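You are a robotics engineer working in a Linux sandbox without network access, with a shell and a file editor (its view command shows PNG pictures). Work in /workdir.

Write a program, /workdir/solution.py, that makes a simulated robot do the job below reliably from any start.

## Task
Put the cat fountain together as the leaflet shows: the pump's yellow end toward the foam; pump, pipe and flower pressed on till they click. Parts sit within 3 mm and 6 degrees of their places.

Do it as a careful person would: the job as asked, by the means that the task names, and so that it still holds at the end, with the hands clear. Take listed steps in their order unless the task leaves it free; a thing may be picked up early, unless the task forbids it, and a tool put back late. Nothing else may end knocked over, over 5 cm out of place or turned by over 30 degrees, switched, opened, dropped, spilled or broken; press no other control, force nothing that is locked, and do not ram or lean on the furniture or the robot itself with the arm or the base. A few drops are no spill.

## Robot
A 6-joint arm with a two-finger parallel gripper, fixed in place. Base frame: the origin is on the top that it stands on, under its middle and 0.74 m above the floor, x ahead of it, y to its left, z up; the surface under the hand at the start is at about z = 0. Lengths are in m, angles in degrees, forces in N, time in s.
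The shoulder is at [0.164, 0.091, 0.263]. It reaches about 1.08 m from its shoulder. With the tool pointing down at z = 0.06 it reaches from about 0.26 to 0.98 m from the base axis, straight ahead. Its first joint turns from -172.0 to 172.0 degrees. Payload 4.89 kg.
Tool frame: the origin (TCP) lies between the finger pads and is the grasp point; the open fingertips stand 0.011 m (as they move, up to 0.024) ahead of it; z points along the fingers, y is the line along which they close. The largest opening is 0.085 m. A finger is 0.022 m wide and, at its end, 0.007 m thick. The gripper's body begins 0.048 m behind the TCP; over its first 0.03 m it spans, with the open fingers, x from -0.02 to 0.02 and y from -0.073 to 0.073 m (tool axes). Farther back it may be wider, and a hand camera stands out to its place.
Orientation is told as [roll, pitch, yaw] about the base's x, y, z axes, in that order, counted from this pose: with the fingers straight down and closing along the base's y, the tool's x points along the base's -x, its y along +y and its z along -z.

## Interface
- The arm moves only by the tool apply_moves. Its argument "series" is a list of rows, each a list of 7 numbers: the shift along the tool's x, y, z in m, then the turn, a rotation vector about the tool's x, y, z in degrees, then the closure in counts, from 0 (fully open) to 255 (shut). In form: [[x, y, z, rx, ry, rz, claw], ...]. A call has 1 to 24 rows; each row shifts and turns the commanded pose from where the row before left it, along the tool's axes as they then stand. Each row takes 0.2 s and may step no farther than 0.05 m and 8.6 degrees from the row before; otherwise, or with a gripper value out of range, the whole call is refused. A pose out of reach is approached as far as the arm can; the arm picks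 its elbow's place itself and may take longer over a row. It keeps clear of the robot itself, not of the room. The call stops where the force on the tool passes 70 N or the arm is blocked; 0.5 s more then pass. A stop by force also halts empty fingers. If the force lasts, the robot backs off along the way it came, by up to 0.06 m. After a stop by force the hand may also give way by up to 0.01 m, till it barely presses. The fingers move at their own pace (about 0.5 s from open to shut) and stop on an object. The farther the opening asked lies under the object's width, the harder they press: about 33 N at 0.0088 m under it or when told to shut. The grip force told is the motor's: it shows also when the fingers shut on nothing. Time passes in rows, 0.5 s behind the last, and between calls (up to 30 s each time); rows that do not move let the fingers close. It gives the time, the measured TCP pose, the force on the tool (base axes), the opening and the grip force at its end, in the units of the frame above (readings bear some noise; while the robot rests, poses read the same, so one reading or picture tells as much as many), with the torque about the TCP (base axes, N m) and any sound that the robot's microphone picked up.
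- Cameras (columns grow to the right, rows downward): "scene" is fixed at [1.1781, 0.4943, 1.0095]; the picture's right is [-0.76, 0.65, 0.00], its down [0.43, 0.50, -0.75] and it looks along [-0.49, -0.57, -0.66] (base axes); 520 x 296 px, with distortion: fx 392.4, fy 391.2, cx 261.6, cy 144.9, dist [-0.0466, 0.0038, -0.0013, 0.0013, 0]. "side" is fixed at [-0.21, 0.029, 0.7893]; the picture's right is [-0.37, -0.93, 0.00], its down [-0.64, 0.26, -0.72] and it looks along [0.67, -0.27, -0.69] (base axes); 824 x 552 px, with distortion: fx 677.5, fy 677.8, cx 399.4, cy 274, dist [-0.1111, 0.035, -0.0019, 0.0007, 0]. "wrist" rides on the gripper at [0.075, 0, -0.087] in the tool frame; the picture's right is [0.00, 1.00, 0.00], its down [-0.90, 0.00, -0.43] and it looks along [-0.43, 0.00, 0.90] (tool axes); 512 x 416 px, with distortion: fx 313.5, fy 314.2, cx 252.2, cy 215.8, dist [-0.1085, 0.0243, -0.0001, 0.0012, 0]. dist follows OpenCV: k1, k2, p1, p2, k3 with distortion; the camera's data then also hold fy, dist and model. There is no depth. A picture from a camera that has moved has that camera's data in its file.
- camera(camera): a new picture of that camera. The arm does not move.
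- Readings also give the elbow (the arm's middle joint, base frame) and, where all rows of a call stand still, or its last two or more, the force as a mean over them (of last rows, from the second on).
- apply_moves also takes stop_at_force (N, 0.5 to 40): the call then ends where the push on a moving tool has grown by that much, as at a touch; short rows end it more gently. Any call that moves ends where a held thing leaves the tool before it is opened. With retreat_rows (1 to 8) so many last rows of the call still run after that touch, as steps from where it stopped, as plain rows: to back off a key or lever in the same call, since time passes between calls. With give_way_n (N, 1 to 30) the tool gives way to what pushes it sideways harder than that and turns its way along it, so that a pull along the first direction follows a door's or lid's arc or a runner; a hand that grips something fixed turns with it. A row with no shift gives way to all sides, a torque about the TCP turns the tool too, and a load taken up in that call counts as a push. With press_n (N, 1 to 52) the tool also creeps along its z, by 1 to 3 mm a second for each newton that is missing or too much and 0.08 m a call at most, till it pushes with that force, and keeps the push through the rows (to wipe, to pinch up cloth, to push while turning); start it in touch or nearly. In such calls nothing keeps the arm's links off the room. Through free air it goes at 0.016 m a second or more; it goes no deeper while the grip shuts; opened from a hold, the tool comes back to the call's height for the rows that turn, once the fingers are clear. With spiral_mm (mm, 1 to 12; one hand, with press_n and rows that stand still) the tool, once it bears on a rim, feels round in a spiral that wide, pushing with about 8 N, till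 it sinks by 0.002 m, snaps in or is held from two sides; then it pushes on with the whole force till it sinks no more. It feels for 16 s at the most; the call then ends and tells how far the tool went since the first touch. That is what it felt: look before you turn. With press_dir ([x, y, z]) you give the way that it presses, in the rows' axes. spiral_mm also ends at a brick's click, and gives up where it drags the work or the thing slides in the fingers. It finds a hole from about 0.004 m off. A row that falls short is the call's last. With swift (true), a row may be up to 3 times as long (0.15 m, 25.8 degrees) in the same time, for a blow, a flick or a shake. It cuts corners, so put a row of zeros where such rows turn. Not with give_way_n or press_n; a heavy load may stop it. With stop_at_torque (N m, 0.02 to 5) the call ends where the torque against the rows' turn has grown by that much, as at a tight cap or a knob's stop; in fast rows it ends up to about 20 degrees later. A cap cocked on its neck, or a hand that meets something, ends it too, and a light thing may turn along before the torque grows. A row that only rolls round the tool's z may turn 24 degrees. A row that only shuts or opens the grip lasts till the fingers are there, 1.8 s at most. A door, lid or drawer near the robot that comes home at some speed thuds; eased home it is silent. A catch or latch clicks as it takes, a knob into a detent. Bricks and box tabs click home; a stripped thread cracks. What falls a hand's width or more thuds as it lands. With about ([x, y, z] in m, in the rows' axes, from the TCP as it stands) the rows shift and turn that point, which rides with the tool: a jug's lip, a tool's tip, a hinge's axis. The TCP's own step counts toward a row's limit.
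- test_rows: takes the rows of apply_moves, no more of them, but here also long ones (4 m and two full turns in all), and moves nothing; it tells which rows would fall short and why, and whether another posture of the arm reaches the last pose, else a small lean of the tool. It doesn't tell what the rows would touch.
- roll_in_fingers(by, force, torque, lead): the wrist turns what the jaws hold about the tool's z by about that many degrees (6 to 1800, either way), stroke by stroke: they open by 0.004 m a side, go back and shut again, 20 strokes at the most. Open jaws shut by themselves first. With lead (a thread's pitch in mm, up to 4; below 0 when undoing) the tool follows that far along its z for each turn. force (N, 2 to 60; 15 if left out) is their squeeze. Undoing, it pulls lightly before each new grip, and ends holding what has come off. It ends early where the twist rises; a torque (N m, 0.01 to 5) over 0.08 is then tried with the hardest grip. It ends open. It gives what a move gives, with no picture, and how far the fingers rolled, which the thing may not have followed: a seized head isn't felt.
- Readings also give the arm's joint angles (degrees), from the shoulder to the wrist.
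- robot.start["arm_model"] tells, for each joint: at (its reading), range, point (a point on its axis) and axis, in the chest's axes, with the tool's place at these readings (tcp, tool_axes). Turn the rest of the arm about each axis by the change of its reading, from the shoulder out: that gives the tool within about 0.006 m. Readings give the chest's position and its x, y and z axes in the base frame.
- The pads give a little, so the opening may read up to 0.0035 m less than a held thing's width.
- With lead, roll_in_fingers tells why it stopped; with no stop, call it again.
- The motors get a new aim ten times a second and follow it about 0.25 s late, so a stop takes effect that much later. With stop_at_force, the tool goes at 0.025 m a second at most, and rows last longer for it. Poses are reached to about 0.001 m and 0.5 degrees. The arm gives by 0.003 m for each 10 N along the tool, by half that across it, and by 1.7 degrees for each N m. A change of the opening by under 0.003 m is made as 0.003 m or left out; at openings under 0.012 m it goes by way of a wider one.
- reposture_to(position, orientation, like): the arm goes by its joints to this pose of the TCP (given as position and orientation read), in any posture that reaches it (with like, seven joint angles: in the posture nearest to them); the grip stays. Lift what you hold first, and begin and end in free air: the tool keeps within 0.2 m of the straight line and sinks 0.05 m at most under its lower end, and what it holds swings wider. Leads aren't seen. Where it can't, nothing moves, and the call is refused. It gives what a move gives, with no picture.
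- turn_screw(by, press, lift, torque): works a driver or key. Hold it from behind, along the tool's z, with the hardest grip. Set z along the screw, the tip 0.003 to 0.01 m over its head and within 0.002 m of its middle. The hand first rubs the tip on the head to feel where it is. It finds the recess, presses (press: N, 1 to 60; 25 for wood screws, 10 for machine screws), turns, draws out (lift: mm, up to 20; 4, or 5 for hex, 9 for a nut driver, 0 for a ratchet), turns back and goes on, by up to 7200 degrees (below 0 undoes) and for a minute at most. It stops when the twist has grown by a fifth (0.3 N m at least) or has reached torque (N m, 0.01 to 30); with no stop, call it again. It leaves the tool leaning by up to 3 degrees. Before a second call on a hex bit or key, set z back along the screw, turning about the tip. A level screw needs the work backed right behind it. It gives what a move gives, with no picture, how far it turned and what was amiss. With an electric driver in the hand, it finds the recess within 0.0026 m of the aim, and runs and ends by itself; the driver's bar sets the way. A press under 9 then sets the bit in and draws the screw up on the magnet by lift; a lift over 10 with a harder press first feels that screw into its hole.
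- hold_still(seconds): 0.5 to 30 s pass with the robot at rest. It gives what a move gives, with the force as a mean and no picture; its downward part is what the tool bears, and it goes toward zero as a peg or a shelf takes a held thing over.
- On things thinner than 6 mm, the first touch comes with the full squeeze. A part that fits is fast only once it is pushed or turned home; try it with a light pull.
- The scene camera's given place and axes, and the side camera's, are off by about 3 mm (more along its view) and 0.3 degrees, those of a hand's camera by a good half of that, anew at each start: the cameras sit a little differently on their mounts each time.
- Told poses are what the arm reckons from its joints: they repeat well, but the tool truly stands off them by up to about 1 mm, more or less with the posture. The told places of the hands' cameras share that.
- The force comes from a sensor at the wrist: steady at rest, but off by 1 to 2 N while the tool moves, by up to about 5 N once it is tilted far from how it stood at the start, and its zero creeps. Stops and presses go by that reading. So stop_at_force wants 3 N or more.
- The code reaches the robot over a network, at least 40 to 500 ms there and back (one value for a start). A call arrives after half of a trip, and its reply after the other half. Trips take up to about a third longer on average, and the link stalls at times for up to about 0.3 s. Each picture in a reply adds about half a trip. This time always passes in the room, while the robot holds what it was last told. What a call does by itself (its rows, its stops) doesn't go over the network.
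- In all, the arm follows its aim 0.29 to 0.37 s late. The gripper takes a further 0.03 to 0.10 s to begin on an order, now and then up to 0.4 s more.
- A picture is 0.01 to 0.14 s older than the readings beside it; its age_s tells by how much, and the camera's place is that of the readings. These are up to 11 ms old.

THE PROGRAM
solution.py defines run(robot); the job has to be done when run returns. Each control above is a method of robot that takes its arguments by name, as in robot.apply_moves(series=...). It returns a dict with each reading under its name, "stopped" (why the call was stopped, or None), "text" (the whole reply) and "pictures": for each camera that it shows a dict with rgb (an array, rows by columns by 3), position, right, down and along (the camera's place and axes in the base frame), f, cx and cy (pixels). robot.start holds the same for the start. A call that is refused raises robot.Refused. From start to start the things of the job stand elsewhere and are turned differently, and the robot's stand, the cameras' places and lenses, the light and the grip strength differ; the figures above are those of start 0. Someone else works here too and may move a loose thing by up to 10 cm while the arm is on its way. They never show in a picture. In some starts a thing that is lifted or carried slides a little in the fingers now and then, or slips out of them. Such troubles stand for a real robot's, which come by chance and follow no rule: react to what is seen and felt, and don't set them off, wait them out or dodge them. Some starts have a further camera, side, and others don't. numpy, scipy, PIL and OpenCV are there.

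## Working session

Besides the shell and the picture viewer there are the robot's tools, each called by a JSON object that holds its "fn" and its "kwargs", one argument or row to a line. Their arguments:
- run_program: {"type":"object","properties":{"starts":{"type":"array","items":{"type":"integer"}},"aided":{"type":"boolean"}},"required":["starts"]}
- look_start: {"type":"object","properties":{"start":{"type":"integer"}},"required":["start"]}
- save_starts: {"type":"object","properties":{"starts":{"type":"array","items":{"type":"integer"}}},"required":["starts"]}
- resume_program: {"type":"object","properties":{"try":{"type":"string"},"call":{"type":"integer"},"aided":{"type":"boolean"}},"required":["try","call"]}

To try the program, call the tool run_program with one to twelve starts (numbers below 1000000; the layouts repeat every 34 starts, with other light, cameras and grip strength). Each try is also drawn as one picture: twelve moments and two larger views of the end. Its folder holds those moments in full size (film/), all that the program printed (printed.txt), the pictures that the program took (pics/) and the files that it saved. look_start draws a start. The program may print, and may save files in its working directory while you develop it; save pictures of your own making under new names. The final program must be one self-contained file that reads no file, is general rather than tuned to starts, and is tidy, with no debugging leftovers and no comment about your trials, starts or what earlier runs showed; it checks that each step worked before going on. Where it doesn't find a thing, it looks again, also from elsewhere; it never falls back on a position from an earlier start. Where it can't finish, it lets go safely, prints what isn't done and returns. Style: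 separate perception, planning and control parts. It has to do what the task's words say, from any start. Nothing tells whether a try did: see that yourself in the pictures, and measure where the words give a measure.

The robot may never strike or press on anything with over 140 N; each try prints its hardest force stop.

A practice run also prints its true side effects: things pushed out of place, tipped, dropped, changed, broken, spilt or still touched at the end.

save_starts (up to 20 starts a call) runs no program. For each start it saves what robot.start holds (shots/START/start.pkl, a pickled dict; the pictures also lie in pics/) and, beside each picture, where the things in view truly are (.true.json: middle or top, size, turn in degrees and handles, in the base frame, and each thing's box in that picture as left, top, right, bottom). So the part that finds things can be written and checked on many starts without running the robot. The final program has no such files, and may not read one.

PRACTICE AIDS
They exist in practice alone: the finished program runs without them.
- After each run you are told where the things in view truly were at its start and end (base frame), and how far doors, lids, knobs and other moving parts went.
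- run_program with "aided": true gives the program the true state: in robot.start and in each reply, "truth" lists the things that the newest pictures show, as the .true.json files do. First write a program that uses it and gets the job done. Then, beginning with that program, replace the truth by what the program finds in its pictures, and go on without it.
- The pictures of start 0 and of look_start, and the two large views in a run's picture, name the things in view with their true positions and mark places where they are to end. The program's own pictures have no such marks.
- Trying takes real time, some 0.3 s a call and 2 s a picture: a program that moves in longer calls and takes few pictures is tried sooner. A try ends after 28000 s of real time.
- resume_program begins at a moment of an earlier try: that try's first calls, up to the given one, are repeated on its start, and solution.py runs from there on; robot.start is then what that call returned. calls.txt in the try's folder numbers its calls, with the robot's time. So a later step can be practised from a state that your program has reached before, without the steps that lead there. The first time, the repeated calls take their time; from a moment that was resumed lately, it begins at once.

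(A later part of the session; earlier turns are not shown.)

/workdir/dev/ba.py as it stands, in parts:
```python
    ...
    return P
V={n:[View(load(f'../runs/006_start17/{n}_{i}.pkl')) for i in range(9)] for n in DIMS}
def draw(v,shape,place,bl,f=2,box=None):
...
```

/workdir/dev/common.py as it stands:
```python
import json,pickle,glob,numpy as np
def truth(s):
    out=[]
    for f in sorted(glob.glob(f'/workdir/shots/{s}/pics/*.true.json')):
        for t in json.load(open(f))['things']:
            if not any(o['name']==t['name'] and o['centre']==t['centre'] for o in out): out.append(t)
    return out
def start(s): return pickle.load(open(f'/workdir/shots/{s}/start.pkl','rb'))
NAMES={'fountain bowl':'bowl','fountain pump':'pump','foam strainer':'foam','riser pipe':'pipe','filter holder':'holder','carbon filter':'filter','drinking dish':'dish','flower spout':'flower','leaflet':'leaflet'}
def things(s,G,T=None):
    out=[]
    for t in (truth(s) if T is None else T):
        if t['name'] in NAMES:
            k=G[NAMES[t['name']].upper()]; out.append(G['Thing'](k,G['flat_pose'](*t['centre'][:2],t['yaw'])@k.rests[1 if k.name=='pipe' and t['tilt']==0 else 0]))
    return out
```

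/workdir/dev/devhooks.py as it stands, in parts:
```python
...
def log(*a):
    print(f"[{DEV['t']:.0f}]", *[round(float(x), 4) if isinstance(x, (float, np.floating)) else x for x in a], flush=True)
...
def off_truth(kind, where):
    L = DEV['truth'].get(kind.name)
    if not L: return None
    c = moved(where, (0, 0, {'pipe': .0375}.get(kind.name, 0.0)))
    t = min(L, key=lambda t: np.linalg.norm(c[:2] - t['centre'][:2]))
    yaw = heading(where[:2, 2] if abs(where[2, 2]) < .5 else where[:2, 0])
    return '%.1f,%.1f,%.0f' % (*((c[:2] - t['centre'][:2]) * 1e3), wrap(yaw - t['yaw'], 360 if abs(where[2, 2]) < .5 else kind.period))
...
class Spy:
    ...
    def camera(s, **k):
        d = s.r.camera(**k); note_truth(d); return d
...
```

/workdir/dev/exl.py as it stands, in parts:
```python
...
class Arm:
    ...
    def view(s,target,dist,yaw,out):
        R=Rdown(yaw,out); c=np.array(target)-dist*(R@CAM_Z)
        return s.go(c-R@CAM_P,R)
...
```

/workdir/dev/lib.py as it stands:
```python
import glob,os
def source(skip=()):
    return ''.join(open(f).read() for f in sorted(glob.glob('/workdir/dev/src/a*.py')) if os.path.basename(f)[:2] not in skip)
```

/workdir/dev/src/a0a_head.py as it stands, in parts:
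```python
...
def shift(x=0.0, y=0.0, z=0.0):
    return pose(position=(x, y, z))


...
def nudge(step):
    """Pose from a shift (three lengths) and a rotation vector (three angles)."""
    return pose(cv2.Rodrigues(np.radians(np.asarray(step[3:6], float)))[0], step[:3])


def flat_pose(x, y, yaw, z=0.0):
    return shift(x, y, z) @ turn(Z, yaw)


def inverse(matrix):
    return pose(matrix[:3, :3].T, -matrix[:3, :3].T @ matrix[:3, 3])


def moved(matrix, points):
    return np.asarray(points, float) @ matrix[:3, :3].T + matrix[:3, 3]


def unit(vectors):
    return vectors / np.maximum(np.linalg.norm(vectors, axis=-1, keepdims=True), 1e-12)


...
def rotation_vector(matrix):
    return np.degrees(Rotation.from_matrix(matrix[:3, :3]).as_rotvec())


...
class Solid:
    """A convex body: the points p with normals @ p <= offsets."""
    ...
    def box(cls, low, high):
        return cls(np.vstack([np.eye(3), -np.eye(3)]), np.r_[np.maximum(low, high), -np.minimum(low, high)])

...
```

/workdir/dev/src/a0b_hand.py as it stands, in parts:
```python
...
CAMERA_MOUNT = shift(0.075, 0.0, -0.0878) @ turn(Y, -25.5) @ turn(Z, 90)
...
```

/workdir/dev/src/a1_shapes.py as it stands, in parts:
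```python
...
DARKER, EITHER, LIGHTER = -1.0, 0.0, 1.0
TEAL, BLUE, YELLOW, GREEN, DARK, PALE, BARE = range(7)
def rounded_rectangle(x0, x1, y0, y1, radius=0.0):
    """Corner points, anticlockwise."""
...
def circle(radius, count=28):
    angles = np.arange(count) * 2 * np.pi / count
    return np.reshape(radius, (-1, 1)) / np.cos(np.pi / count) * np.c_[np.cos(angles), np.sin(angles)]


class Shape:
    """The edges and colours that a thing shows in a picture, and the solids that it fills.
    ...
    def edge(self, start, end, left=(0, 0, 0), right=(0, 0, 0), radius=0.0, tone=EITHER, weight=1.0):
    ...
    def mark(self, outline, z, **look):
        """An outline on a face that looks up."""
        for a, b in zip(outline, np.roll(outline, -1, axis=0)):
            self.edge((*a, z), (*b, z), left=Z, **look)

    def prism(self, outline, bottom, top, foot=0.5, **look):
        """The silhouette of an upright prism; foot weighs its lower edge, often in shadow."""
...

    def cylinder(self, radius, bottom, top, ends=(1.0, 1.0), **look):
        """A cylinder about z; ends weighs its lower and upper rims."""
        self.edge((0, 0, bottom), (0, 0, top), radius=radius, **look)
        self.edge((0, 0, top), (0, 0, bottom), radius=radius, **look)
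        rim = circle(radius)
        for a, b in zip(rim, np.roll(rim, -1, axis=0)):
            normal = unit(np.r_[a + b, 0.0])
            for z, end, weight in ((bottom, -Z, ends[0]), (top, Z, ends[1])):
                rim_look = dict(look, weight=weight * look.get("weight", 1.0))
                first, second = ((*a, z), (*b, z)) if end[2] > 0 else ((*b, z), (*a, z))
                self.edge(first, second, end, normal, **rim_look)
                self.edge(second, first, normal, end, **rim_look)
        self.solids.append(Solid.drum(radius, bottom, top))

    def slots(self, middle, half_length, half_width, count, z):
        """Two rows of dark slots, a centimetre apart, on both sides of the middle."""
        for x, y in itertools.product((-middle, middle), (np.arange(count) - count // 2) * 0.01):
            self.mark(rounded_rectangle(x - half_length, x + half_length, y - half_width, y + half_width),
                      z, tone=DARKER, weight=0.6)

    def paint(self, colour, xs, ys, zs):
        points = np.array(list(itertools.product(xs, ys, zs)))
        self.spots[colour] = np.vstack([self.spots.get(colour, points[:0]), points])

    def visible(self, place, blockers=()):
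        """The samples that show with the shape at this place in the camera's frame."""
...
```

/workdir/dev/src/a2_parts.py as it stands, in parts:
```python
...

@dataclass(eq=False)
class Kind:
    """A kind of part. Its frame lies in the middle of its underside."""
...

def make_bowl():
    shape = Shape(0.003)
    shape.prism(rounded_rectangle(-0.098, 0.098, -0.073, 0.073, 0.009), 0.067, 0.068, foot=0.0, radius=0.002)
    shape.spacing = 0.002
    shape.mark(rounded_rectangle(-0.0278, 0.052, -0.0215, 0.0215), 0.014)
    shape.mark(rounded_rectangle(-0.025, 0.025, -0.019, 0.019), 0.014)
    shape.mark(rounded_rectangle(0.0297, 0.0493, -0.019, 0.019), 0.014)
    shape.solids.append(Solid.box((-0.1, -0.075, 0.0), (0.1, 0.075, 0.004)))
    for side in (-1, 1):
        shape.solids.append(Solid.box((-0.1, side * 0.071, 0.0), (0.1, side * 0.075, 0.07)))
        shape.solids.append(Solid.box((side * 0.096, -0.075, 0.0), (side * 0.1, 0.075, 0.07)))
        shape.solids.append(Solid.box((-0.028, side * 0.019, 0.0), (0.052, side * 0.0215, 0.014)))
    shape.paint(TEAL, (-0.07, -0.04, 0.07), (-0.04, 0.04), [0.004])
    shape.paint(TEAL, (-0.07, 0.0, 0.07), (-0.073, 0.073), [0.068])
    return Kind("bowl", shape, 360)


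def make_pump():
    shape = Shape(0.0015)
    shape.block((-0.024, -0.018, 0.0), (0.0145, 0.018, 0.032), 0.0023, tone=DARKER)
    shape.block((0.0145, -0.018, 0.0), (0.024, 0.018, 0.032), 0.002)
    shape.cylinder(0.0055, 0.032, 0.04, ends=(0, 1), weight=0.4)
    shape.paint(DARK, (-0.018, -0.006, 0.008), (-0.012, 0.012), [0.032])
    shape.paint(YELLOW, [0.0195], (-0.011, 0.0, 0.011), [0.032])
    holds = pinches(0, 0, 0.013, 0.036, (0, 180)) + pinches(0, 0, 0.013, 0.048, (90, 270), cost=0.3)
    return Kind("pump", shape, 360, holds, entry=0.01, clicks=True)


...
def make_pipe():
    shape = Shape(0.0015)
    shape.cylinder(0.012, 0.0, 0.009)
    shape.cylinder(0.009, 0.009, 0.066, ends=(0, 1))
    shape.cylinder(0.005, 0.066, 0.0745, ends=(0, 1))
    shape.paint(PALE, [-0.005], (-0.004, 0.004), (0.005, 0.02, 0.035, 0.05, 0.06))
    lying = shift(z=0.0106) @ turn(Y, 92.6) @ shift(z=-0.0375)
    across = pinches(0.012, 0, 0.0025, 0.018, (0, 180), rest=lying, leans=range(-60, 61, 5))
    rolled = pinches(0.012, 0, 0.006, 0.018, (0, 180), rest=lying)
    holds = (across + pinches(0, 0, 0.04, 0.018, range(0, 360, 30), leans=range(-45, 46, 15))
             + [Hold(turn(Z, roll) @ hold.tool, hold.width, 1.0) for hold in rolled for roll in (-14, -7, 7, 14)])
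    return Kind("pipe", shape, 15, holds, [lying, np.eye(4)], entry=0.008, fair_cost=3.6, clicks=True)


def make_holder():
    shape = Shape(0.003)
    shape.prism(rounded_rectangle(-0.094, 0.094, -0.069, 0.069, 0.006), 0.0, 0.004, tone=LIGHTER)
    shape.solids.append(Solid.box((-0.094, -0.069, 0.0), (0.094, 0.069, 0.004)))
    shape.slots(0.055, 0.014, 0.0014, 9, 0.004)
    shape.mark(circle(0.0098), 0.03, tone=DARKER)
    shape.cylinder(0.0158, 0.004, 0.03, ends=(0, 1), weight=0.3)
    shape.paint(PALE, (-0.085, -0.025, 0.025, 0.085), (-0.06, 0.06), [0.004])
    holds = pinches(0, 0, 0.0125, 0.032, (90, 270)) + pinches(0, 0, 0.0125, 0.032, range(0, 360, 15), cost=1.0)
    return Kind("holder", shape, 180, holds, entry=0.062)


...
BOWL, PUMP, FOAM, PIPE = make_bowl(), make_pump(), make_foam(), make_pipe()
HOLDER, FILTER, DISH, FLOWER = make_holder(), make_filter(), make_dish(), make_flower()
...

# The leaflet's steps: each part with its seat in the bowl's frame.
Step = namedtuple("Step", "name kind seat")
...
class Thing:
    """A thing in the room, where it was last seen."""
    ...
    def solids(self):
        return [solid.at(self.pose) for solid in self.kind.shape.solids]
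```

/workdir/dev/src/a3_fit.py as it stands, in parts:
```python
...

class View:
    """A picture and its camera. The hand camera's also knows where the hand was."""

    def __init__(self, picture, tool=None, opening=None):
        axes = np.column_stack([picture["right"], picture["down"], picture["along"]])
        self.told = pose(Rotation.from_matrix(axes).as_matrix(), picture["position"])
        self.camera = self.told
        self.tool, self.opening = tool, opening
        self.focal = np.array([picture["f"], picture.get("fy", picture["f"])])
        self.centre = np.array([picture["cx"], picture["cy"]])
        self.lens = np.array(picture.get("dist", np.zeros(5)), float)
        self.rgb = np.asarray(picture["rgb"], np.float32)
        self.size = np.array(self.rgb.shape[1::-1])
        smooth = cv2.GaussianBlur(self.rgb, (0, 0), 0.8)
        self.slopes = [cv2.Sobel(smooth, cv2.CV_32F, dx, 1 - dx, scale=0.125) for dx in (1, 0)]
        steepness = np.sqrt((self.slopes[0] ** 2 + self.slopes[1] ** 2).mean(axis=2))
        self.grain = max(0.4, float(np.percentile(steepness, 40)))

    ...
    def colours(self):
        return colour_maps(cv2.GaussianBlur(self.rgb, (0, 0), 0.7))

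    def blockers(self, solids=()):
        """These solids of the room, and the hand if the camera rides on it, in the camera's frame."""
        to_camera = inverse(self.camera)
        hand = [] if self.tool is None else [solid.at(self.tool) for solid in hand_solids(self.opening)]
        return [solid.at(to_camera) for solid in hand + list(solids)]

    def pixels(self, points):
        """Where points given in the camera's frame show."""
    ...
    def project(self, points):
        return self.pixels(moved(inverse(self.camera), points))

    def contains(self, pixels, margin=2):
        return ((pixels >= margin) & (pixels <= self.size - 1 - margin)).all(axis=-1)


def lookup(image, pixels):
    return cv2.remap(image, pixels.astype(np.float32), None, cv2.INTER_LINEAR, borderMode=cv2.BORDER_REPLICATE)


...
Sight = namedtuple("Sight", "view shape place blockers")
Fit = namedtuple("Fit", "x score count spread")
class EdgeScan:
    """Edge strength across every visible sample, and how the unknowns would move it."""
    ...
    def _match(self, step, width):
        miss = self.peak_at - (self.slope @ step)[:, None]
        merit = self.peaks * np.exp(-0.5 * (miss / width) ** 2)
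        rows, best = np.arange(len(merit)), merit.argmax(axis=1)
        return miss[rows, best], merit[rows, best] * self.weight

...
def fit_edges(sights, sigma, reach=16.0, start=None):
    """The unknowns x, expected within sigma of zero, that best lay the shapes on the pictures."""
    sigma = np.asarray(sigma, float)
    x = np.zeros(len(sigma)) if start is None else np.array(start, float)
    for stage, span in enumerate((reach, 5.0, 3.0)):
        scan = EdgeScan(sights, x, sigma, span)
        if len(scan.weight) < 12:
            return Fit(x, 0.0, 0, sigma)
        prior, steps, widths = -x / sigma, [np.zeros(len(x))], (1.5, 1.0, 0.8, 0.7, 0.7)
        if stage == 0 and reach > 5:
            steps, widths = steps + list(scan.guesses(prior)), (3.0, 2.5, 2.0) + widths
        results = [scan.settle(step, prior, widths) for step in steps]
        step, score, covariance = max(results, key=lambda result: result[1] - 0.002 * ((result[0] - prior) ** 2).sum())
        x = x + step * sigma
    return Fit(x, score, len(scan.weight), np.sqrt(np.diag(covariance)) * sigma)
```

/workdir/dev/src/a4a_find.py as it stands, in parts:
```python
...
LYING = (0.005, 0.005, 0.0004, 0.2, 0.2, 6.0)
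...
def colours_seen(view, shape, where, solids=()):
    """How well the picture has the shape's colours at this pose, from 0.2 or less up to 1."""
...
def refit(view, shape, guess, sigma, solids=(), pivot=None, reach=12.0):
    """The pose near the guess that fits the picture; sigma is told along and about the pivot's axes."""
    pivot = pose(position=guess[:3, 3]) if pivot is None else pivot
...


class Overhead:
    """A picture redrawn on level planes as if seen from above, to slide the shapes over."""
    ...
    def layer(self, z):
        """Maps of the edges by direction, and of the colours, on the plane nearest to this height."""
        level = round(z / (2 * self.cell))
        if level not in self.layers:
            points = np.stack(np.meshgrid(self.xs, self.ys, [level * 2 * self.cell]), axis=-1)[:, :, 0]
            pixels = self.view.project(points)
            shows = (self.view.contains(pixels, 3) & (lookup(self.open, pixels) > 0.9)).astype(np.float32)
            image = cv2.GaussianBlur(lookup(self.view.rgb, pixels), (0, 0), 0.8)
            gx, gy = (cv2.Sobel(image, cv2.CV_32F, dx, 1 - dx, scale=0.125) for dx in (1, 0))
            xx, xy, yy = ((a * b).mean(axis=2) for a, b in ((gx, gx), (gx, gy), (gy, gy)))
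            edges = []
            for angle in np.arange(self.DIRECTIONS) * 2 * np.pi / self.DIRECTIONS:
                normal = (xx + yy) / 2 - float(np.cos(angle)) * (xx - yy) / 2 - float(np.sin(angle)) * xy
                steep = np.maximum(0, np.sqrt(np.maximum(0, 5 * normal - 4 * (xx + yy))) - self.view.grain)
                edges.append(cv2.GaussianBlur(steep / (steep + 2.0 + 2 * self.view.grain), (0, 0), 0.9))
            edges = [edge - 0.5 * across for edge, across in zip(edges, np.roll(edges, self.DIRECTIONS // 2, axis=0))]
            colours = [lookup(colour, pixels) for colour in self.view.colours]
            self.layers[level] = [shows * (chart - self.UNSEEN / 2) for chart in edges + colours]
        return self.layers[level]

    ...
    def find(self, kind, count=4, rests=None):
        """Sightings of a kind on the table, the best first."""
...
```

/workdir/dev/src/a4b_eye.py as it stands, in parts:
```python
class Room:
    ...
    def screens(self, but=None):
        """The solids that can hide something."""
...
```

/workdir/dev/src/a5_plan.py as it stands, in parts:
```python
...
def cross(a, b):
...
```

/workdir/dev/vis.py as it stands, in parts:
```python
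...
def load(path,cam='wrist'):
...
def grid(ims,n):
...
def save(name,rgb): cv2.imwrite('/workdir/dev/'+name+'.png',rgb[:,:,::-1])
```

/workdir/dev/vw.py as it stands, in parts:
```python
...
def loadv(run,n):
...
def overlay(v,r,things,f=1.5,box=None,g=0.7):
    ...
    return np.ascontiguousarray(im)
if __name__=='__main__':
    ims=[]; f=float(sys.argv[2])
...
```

View /workdir/dev/a.png

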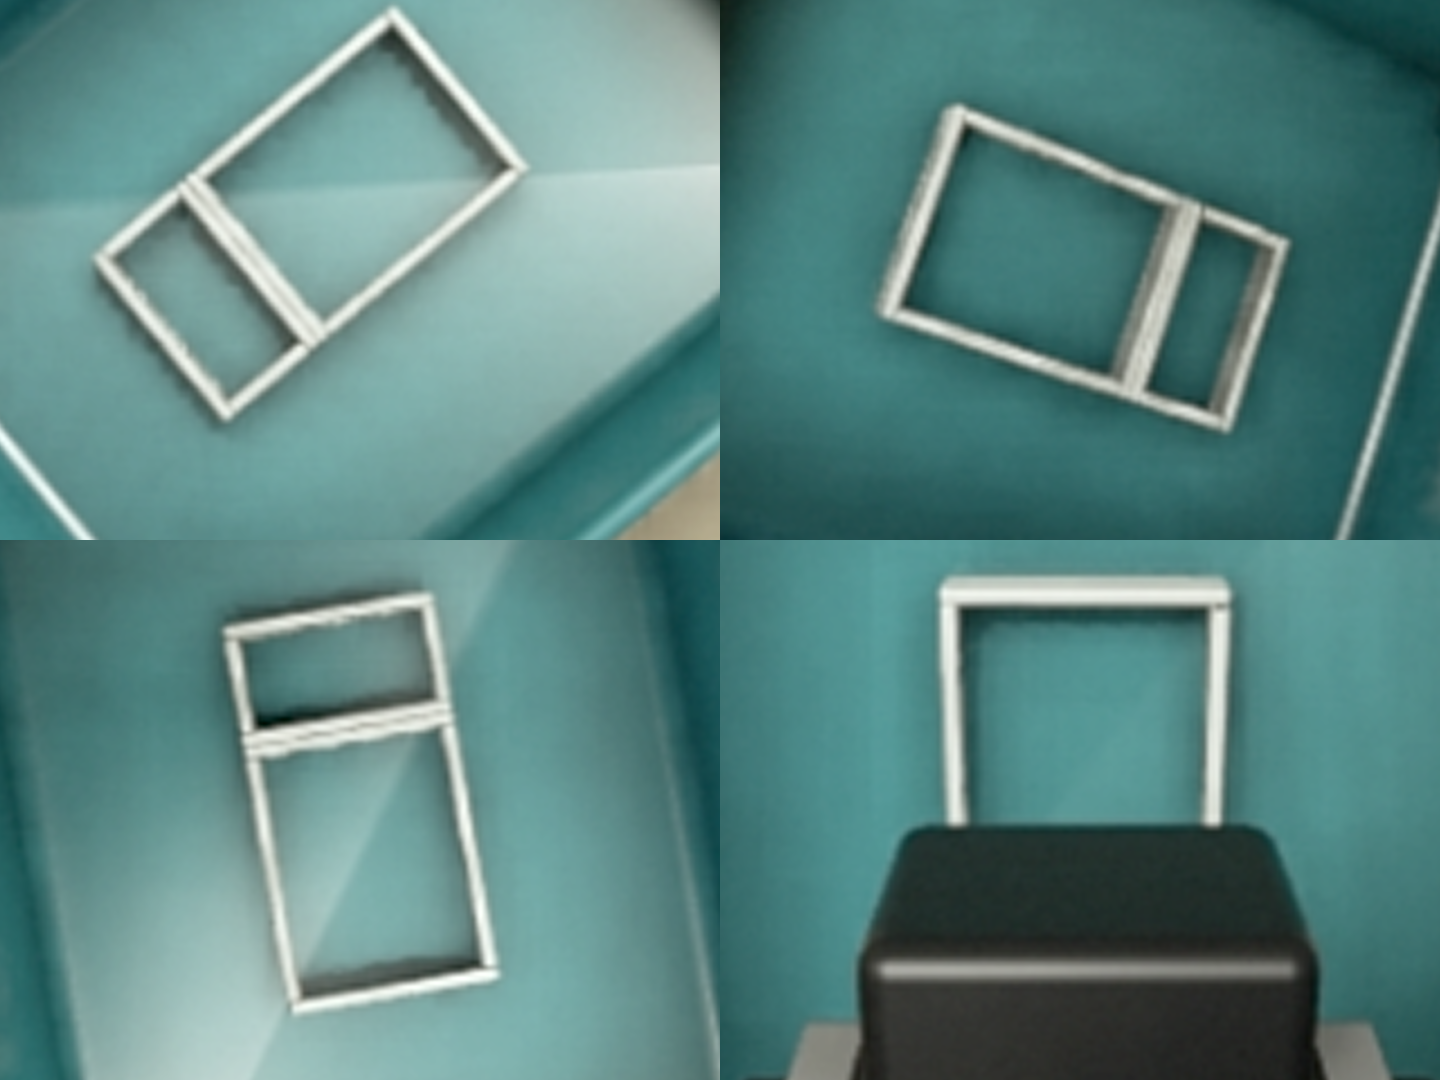

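```bash
cd /workdir/dev; cat > ba2.py <<'E'
import sys; sys.argv=['x']
exec(open('vw.py').read().split("if __name__")[0])
from vis import load
from common import truth
def m_bowl(d):
    s=Shape(0.003)
    rim=rounded_rectangle(-d['a'],d['a'],-d['b'],d['b'],d['r'])
    s.prism(rim,d['f'],d['h'],radius=0.002)
    s.prism(rounded_rectangle(-d['ai'],d['ai'],-d['bi'],d['bi'],d['r'])[::-1],d['h']-.001,d['h'],foot=0,radius=0.002,weight=.5)
    s.spacing=0.002
    s.prism(rounded_rectangle(d['x0'],d['x1'],-d['y'],d['y']),0.006,d['t'])
    s.mark(rounded_rectangle(d['p0'],d['p1'],-d['yi'],d['yi']),d['t'])
    s.mark(rounded_rectangle(d['q0'],d['q1'],-d['yi'],d['yi']),d['t'])
    s.solids=BOWL.shape.solids
    return s
def m_holder(d):
    s=Shape(0.003)
    s.prism(rounded_rectangle(-d['a'],d['a'],-d['b'],d['b'],0.006),0.0,d['h'],tone=LIGHTER)
    s.slots(d['sm'],d['sl'],d['sw'],9,d['h'])
    s.mark(circle(d['ri']),d['top'],tone=DARKER)
    s.cylinder(d['ro'],0.004,d['top'],ends=(0,1),weight=.3)
    for m in(-d['m'],d['m']):
        s.mark(rounded_rectangle(m-d['xo'],m+d['xo'],-d['yo'],d['yo']),d['t'],weight=.5)
        s.mark(rounded_rectangle(m-d['xi'],m+d['xi'],-d['yi'],d['yi']),d['t'],weight=.5)
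    s.solids=HOLDER.shape.solids
    return s
D={'bowl':dict(a=.098,b=.073,ai=.098,bi=.073,r=.009,f=.002,h=.068,x0=-.0278,x1=.052,y=.0215,t=.014,p0=-.025,p1=.025,q0=.0297,q1=.0493,yi=.019),
 'holder':dict(a=.094,b=.069,h=.004,sm=.055,sl=.014,sw=.0014,ri=.0098,top=.03,ro=.0158,m=.055,xo=.0245,yo=.0535,xi=.022,yi=.051,t=.0095)}
MK={'bowl':m_bowl,'holder':m_holder}
T={t['name'].split()[1]:t for t in truth(17) if t['name']!='leaflet'}
groups=[] # name, run, pose, [(view, solids)]
for n in MK:
    vs=[]
    for i in range(9):
        v=View(load(f'../runs/006_start17/{n}_{i}.pkl')); v.tool=v.told@inverse(CAMERA_MOUNT); v.opening=.085; vs.append((v,[]))
    groups.append([n,0,flat_pose(*T[n]['centre'][:2],T[n]['yaw']),vs])
def grp(n,nums):
    vs=[]
    for k in nums:
        v,r,d=loadv('008',k); th=r.bowl if n=='bowl' else next((t for t in r.loose if t.kind.name==n),None)
        vs.append((v,r.screens(th)))
    groups.append([n,1,th.pose,vs])
grp('bowl',[1,2,3,4,6,10,11]); grp('holder',[6,30,31])
HE=[np.eye(4),np.eye(4)]
keys=[(n,k) for n in D for k in D[n]]; D0={n:dict(D[n]) for n in D}
sg=np.array([.002,.002,.0007,.1,.1,1,.002,.002,.002,.2,.2,.2]); Xg=np.zeros((len(groups),6)); Xh=np.zeros((2,6)); Xh[1,2]=.003
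def sight(g,v,sol,sh): return Sight(v,sh,lambda x:inverse(v.told@nudge(x[6:]))@g[2]@nudge(x[:6]),v.blockers(sol))
for gi,g in enumerate(groups):
    f=fit_edges([sight(g,v,s,MK[g[0]](D[g[0]])) for v,s in g[3]],sg,10); print(g[0],f.x*([1e3]*3+[1]*3+[1e3]*3+[1]*3),f.score); Xg[gi]=f.x[:6]
    if g[0]=='bowl': Xh[g[1]]=f.x[6:]
N=len(groups)*6+12+len(keys)
for it in range(10):
    H=np.zeros((N,N)); B=np.zeros(N)
    for gi,g in enumerate(groups):
        n=g[0]; d=D[n]; sh=MK[n](d); alts=[MK[n](dict(d,**{k:d[k]+1e-7})) for k in d]; x=np.r_[Xg[gi],Xh[g[1]]]
        ix=np.r_[gi*6+np.arange(6),len(groups)*6+6*g[1]+np.arange(6),[len(groups)*6+12+keys.index((n,k)) for k in d]]
        for v,sol in g[3]:
            s=sight(g,v,sol,sh); sc=EdgeScan([s],x,sg,4.0)
            if len(sc.weight)<5: continue
            miss,mer=sc._match(np.zeros(12),1.5 if it<4 else 0.8)
            place=s.place(x); idx,pts=sh.visible(place,s.blockers); uv=v.pixels(moved(place,pts)); ok=v.contains(uv); idx=idx[ok];pts=pts[ok];uv=uv[ok]
            al=unit(v.pixels(moved(place,pts+1e-4*sh.samples[idx,3:6]))-uv); ac=np.c_[-al[:,1],al[:,0]]; cols=[]
            for a in alts:
                if len(a.samples)!=len(sh.samples): cols.append(np.zeros(len(idx))); continue
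                sm=a.samples[idx]; p2=sm[:,:3]+sm[:,12:13]*unit(np.cross(sm[:,3:6],unit(inverse(place)[:3,3]-sm[:,:3])))
                cols.append(((v.pixels(moved(place,p2))-uv)*ac).sum(1)/1e-7*0.002)
            A=np.c_[sc.slope,np.array(cols).T]; H[np.ix_(ix,ix)]+=A.T@(A*mer[:,None]); B[ix]+=A.T@(mer*miss)
    pr=np.r_[(-Xg/sg[:6]).ravel(),(-Xh/sg[6:]).ravel(),[(D0[n][k]-D[n][k])/.002 for n,k in keys]]
    st=np.linalg.solve(H+3*np.eye(N),B+3*pr)
    Xg+=st[:len(groups)*6].reshape(-1,6)*sg[:6]; Xh+=st[len(groups)*6:len(groups)*6+12].reshape(2,6)*sg[6:]
    for (n,k),s_ in zip(keys,st[len(groups)*6+12:]): D[n][k]+=s_*.002
U=[1e3]*3+[1]*3
print(Xg*U); print(Xh*U)
for n in D: print(n,{k:round(float(v)*1e3,1) for k,v in D[n].items()})
ims=[]
for gi,vi in((2,1),(2,5),(1,1),(3,2)):
    g=groups[gi]; v=g[3][vi][0]; v.camera=v.told@nudge(Xh[g[1]]); r=loadv('008',1)[1]; r.bowl.pose=shift(9); r.loose=[]
    ims.append(overlay(v,r,[Thing(Kind('x',MK[g[0]](D[g[0]]),360),g[2]@nudge(Xg[gi]))],2,(56,0,456,330)))
save('a',grid(ims,2))
E
python3 ba2.py
```

```text
bowl [-0.74 -0.47  0.19  0.04  0.06  0.62  0.37  0.6  -0.12 -0.08  0.06  0.02] 0.6115222218211658
holder [ 0.59  0.24  0.47  0.05 -0.04  0.52  0.43  0.4  -0.33 -0.13  0.06  0.15] 0.7434009002209139
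bowl [-0.71 -0.21  0.82 -0.02 -0.01 -0.29 -0.24 -1.21  2.39 -0.22  0.03  0.12] 0.6962336868818115
holder [-0.33  0.58  0.31 -0.01 -0.03 -0.12 -0.69 -0.99  2.55 -0.14  0.06  0.09] 0.7325288214061055
[[-0.72 -0.45  0.51  0.03  0.06  0.45]
 [ 0.6   0.24  0.6   0.06 -0.05  0.48]
 [-0.6  -0.21  0.79 -0.01  0.04 -0.34]
 [ 0.02  0.58  0.54 -0.01 -0.02 -0.23]]
[[ 0.53  0.34 -0.53 -0.15  0.02  0.18]
 [-0.09 -1.05  2.33 -0.18 -0.02  0.18]]
bowl {'a': 98.2, 'b': 73.1, 'ai': 98.8, 'bi': 72.0, 'r': 8.3, 'f': 4.2, 'h': 67.9, 'x0': -27.3, 'x1': 52.0, 'y': 21.5, 't': 13.7, 'p0': -24.8, 'p1': 24.5, 'q0': 29.7, 'q1': 49.0, 'yi': 18.7}
holder {'a': 94.1, 'b': 69.1, 'h': 4.0, 'sm': 55.0, 'sl': 13.9, 'sw': 1.4, 'ri': 9.9, 'top': 29.9, 'ro': 15.7, 'm': 55.0, 'xo': 24.4, 'yo': 53.5, 'xi': 22.1, 'yi': 51.2, 't': 8.4}
```

View /workdir/dev/a.png

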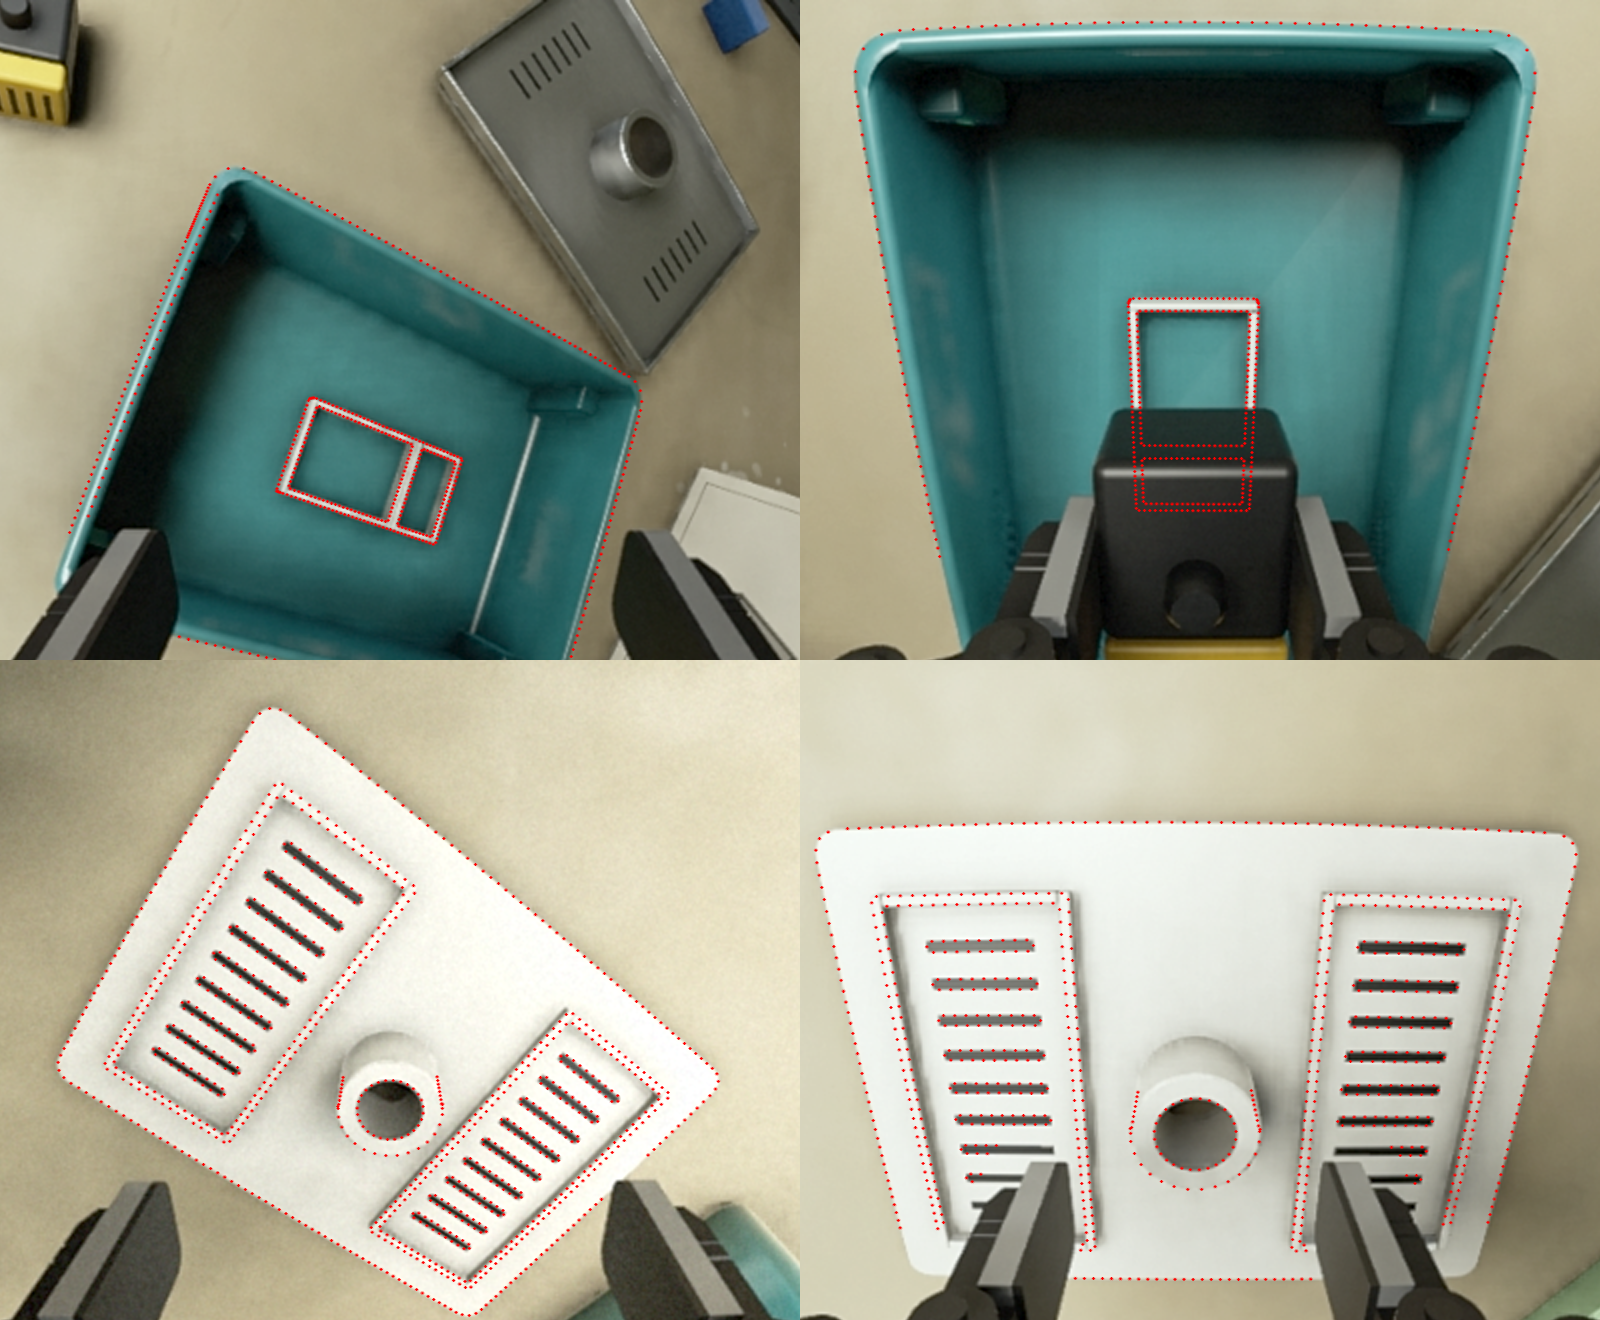

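```bash
cd /workdir/dev; python3 - <<'E'
import re
p='src/a2_parts.py'; s=open(p).read()
a=s.index('def make_bowl'); b=s.index('def make_pump')
s=s[:a]+'''def make_bowl():
    shape = Shape(0.003)
    shape.prism(rounded_rectangle(-0.0982, 0.0982, -0.0731, 0.0731, 0.0085), 0.004, 0.068, foot=0.3, radius=0.002)
    shape.prism(rounded_rectangle(-0.0985, 0.0985, -0.0725, 0.0725, 0.0085)[::-1], 0.067, 0.068,
                foot=0.0, radius=0.002, weight=0.3)
    shape.spacing = 0.002
    shape.prism(rounded_rectangle(-0.0273, 0.052, -0.0215, 0.0215), 0.006, 0.0139)
    shape.mark(rounded_rectangle(-0.0247, 0.0247, -0.0187, 0.0187), 0.0139)
    shape.mark(rounded_rectangle(0.0297, 0.0491, -0.0187, 0.0187), 0.0139)
    shape.solids.append(Solid.box((-0.1, -0.075, 0.0), (0.1, 0.075, 0.006)))
    for side in (-1, 1):
        shape.solids.append(Solid.box((-0.1, side * 0.071, 0.0), (0.1, side * 0.075, 0.07)))
        shape.solids.append(Solid.box((side * 0.096, -0.075, 0.0), (side * 0.1, 0.075, 0.07)))
        shape.solids.append(Solid.box((-0.0273, side * 0.019, 0.0), (0.052, side * 0.0215, 0.014)))
    shape.paint(TEAL, (-0.07, -0.04, 0.07), (-0.04, 0.04), [0.006])
    shape.paint(TEAL, (-0.07, 0.0, 0.07), (-0.073, 0.073), [0.068])
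    return Kind("bowl", shape, 360)


'''+s[b:]
s=s.replace('''    shape.mark(circle(0.0098), 0.03, tone=DARKER)
''','''    for middle, wall in itertools.product((-0.055, 0.055), (0.0, 0.0023)):
        x, y = 0.0221 + wall, 0.0512 + wall
        shape.mark(rounded_rectangle(middle - x, middle + x, -y, y), 0.0085, weight=0.3)
    shape.mark(circle(0.0099), 0.03, tone=DARKER)
''')
a=s.index("# The leaflet's steps"); b=s.index('@dataclass(eq=False)\nclass Thing')
s=s[:a]+'''# The leaflet's steps: each part, its seat in the bowl's frame, and the earlier step that takes it.
Step = namedtuple("Step", "name kind seat base")
STEPS = (
    Step("pump", PUMP, shift(0.0, 0.0, 0.006), None),
    Step("foam", FOAM, shift(0.0394, 0.0, 0.006), None),
    Step("pipe", PIPE, shift(0.0, 0.0, 0.038), "pump"),
    Step("filter holder", HOLDER, shift(0.0, 0.0, 0.048), "pipe"),
    Step("first filter", FILTER, shift(0.055, 0.0, 0.052), "filter holder"),
    Step("second filter", FILTER, shift(-0.055, 0.0, 0.052), "filter holder"),
    Step("dish", DISH, shift(0.0, 0.0, 0.064), None),
    Step("flower", FLOWER, shift(0.0, 0.0, 0.104), "pipe"),
)


'''+s[b:]
open(p,'w').write(s)
E
python3 - <<'E'
import sys; sys.argv=['x']
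exec(open('/workdir/dev/vw.py').read().split("if __name__")[0])
ims=[]
p=[t for t in loadv('008',23)[1].loose if t.kind is PIPE][0].pose
for n in (6,22,23):
    v,r,d=loadv('008',n); f=refit(v,PIPE.shape,p,LYING); print(n,f.score,colours_seen(v,PIPE.shape,f.pose))
    c=v.project(moved(p,[(0,0,.037)]))[0]; w=40 if n==6 else 80
    b=(max(0,c[0]-w),max(0,c[1]-w),max(0,c[0]-w)+2*w,max(0,c[1]-w)+2*w)
    ims.append(overlay(v,r,[],250/w,b,1.0)); ims.append(overlay(v,r,[Thing(PIPE,f.pose)],250/w,b,1.0) if 0 else cv2.resize((np.dstack([v.colours[PALE],v.colours[BARE],v.colours[DARK]])*255).astype(np.uint8)[int(b[1]):int(b[3]),int(b[0]):int(b[2])],(500,500)))
save('a',grid(ims[::2]+ims[1::2],3))
E
```

```text
6 0.41259419205973014 1.0
22 0.46336814827979733 0.934712827205658
23 0.4155012420343277 0.9881536960601807
```

View /workdir/dev/a.png

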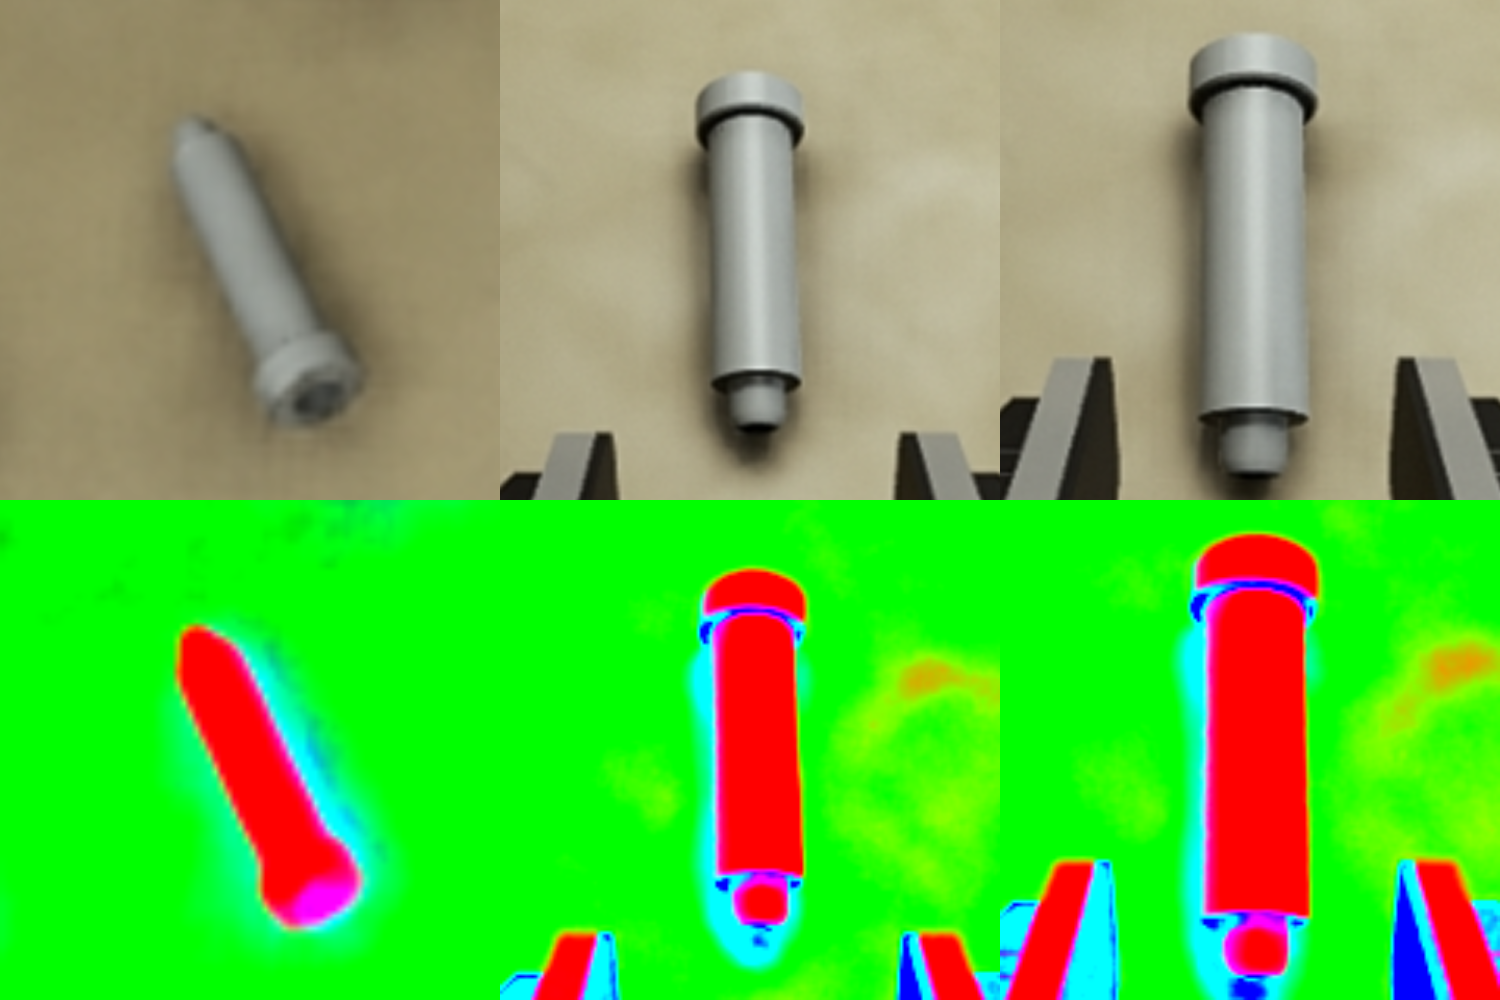

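```bash
cd /workdir/dev; cp -r src src_v1; python3 - <<'E'
def sub(p,a,b):
    s=open(p).read(); assert a in s,(p,a); open(p,'w').write(s.replace(a,b))
sub('src/a1_shapes.py','''ends=(1.0, 1.0), **look):
        """A cylinder about z; ends weighs its lower and upper rims."""''','''ends=(1.0, 1.0), crease=0.0, **look):
        """A cylinder about z; ends weighs its lower and upper rims, and crease their near halves."""''')
sub('src/a1_shapes.py','''                self.edge(second, first, normal, end, **rim_look)
''','''                self.edge(second, first, normal, end, **rim_look)
                self.edge(first, second, end, -normal, weight=weight * crease)
''')
sub('src/a2_parts.py','''    shape.cylinder(0.012, 0.0, 0.009)
    shape.cylinder(0.009, 0.009, 0.066, ends=(0, 1))
''','''    shape.cylinder(0.012, 0.0, 0.009, crease=0.6)
    shape.cylinder(0.009, 0.009, 0.066, ends=(0, 1), crease=0.6)
''')
sub('src/a2_parts.py','''    lying = shift(z=0.0106)''','''    shape.paint(BARE, [0.0], (-0.018, 0.018), (0.005, 0.025, 0.045, 0.065))
    shape.paint(BARE, [0.0], [0.0], (-0.014, 0.088))
    lying = shift(z=0.0106)''')
sub('src/a3_fit.py','''        smooth = cv2.GaussianBlur(self.rgb, (0, 0), 0.8)
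''','''        self.vivid = vivid(self.rgb)
        smooth = cv2.GaussianBlur(self.vivid, (0, 0), 0.8)
''')
sub('src/a3_fit.py','''class View:''','''def vivid(rgb):
    """The picture with its hues made stronger, so that grey stands out on beige."""
    logs = np.log(cv2.GaussianBlur(rgb, (0, 0), HUE_BLUR) + 20)
    return rgb + HUE_GAIN * (logs - logs.mean(axis=2, keepdims=True))


HUE_BLUR, HUE_GAIN = 0.7, 250


class View:''')
sub('src/a4a_find.py','lookup(self.view.rgb, pixels)','lookup(self.view.vivid, pixels)')
sub('src/a3_fit.py','return Fit(x, 0.0, 0, sigma)','return Fit(0 * x, 0.0, 0, sigma)')
E
cat > t_hue.py <<'E'
import sys; sys.argv=['x']
exec(open('/workdir/dev/vw.py').read().split("if __name__")[0])
from vis import load
from common import truth,things
TH=things(17,globals())
for HUE_GAIN in (0,150,300,500):
    print('gain',HUE_GAIN)
    for k in (BOWL,PUMP,FOAM,PIPE,HOLDER,DISH,FLOWER):
        th=[t for t in TH if t.kind is k][0]; R=[];S=[]
        for i in range(9):
            v=View(load(f'../runs/006_start17/{k.name}_{i}.pkl')); v.tool=v.told@inverse(CAMERA_MOUNT); v.opening=.085; v.camera=v.told@nudge([.0005,.0003,0,-.12,.03,.18])
            f=refit(v,k.shape,th.pose,LYING); e=inverse(th.pose)@f.pose; R.append(np.r_[(f.pose-th.pose)[:2,3]*1e3,np.linalg.norm(rotation_vector(e))]); S.append(f.score)
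        print('  ',k.name,np.mean(S).round(2),np.min(S).round(2),np.std(R,0),round(v.grain,2))
    p=[t for t in loadv('008',23)[1].loose if t.kind is PIPE][0].pose
    for n in (4,5,6,22):
        v,r,d=loadv('008',n); r.loose=[]
        print('  ',n,[(round(float(f.score),2),off_truth(PIPE,f.pose)) for f in Overhead(v,v.camera[:2,3],.5,.002,r.screens()).find(PIPE,4,PIPE.rests)[:3]])
E
python3 t_hue.py
```

```text
gain 0
   bowl 0.67 0.47 [0.26 0.1  0.08] 1.28
   pump 0.62 0.49 [0.29 0.26 0.37] 1.12Traceback (most recent call last):
  File "/workdir/dev/t_hue.py", line 11, in <module>
    v=View(load(f'../runs/006_start17/{k.name}_{i}.pkl')); v.tool=v.told@inverse(CAMERA_MOUNT); v.opening=.085; v.camera=v.told@nudge([.0005,.0003,0,-.12,.03,.18])
           ~~~~^^^^^^^^^^^^^^^^^^^^^^^^^^^^^^^^^^^^^^^^^
  File "/workdir/dev/vis.py", line 3, in load
    d=pickle.load(open(path,'rb')); return d['pictures'][cam]
                  ~~~~^^^^^^^^^^^
FileNotFoundError: [Errno 2] No such file or directory: '../runs/006_start17/foam_0.pkl'
```

```bash
cd /workdir/dev; ls ../runs/006_start17/*_0.pkl; sed -i "s/load(f'..\/runs\/006_start17\/{k.name}_{i}.pkl')/load(f'..\/runs\/006_start17\/{dict(foam=\"strainer\",flower=\"spout\").get(k.name,k.name)}_{i}.pkl')/" t_hue.py; python3 t_hue.py
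```

```text
../runs/006_start17/bowl_0.pkl
../runs/006_start17/dish_0.pkl
../runs/006_start17/filter_0.pkl
../runs/006_start17/holder_0.pkl
../runs/006_start17/pipe_0.pkl
../runs/006_start17/pump_0.pkl
../runs/006_start17/spout_0.pkl
../runs/006_start17/strainer_0.pkl
gain 0
   bowl 0.67 0.47 [0.26 0.1  0.08] 1.28
   pump 0.62 0.49 [0.29 0.26 0.37] 1.12
   foam 0.61 0.52 [0.24 0.23 0.44] 1.02
   pipe 0.44 0.3 [0.23 0.23 0.13] 1.06
   holder 0.81 0.79 [0.11 0.1  0.01] 1.19
   dish 0.72 0.61 [0.2  0.16 0.04] 1.12
   flower 0.68 0.59 [0.17 0.2  0.04] 1.03
   4 [(0.37, '-1.0,-3.1,-0'), (0.28, '-2.2,4.2,-179'), (0.23, '-119.0,123.3,109')]
   5 [(0.2, '167.1,575.5,-131'), (0.17, '143.0,498.3,45'), (0.15, '-2.5,627.4,-138')]
   6 [(0.39, '-1.1,-0.7,-1'), (0.29, '-8.9,-4.0,177'), (0.27, '-29.9,-12.7,5')]
   22 [(0.48, '0.3,0.5,-0'), (0.3, '-4.1,-1.6,180'), (0.29, '14.0,3.9,4')]
gain 150
   bowl 0.68 0.47 [0.31 0.11 0.09] 1.62
   pump 0.64 0.53 [0.33 0.33 0.34] 1.39
   foam 0.7 0.64 [0.22 0.16 0.31] 1.32
   pipe 0.47 0.34 [0.24 0.24 0.14] 1.44
   holder 0.79 0.78 [0.11 0.1  0.01] 1.43
   dish 0.71 0.61 [0.2  0.16 0.04] 1.39
   flower 0.65 0.57 [0.16 0.24 0.05] 1.3
   4 [(0.35, '-0.9,-3.1,-0'), (0.23, '-119.0,123.3,109'), (0.22, '1.6,-1.8,-176')]
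   5 [(0.19, '167.1,575.6,-131'), (0.17, '143.0,498.3,45'), (0.15, '-1.9,627.1,-135')]
   6 [(0.41, '-1.2,-0.4,-1'), (0.31, '-29.6,-12.3,5'), (0.26, '-8.4,-3.5,178')]
   22 [(0.52, '0.3,0.5,-0'), (0.33, '-4.1,-1.6,180'), (0.26, '14.0,3.9,5')]
gain 300
   bowl 0.68 0.48 [0.33 0.11 0.08] 1.92
   pump 0.6 0.56 [0.29 0.35 0.47] 1.62
   foam 0.72 0.62 [0.2  0.16 0.55] 1.6
   pipe 0.5 0.38 [0.22 0.23 0.1 ] 1.79
   holder 0.78 0.77 [0.11 0.1  0.01] 1.66
   dish 0.71 0.6 [0.19 0.16 0.04] 1.65
   flower 0.63 0.54 [0.17 0.25 0.06] 1.56
   4 [(0.36, '-0.9,-2.7,-0'), (0.25, '-3.9,1.3,-177'), (0.23, '-119.1,123.2,109')]
   5 [(0.18, '167.2,575.6,-131'), (0.17, '143.1,498.5,45'), (0.15, '-1.9,627.1,-135')]
   6 [(0.4, '-1.4,0.1,-1'), (0.32, '-29.4,-12.1,5'), (0.24, '-8.2,-3.1,179')]
   22 [(0.54, '0.3,0.6,-0'), (0.34, '-4.2,-1.5,180'), (0.25, '14.0,3.9,5')]
gain 500
   bowl 0.68 0.48 [0.36 0.12 0.08] 2.32
   pump 0.58 0.51 [0.28 0.44 0.43] 1.94
   foam 0.71 0.52 [0.21 0.19 0.71] 1.98
   pipe 0.53 0.41 [0.21 0.21 0.09] 2.25
   holder 0.77 0.75 [0.11 0.1  0.02] 1.97
   dish 0.7 0.59 [0.19 0.16 0.04] 2.0
   flower 0.61 0.5 [0.16 0.26 0.06] 1.93
   4 [(0.39, '-1.0,-1.7,0'), (0.24, '1.2,-0.7,-176'), (0.22, '-119.3,122.9,109')]
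   5 [(0.18, '167.3,575.7,-131'), (0.17, '143.1,498.6,45'), (0.14, '-2.1,627.0,-135')]
   6 [(0.43, '-1.6,0.6,-1'), (0.35, '-29.2,-11.8,5'), (0.25, '-8.5,-2.4,178')]
   22 [(0.55, '0.2,0.6,0'), (0.34, '-4.2,-1.4,180'), (0.25, '14.0,3.9,5')]
```

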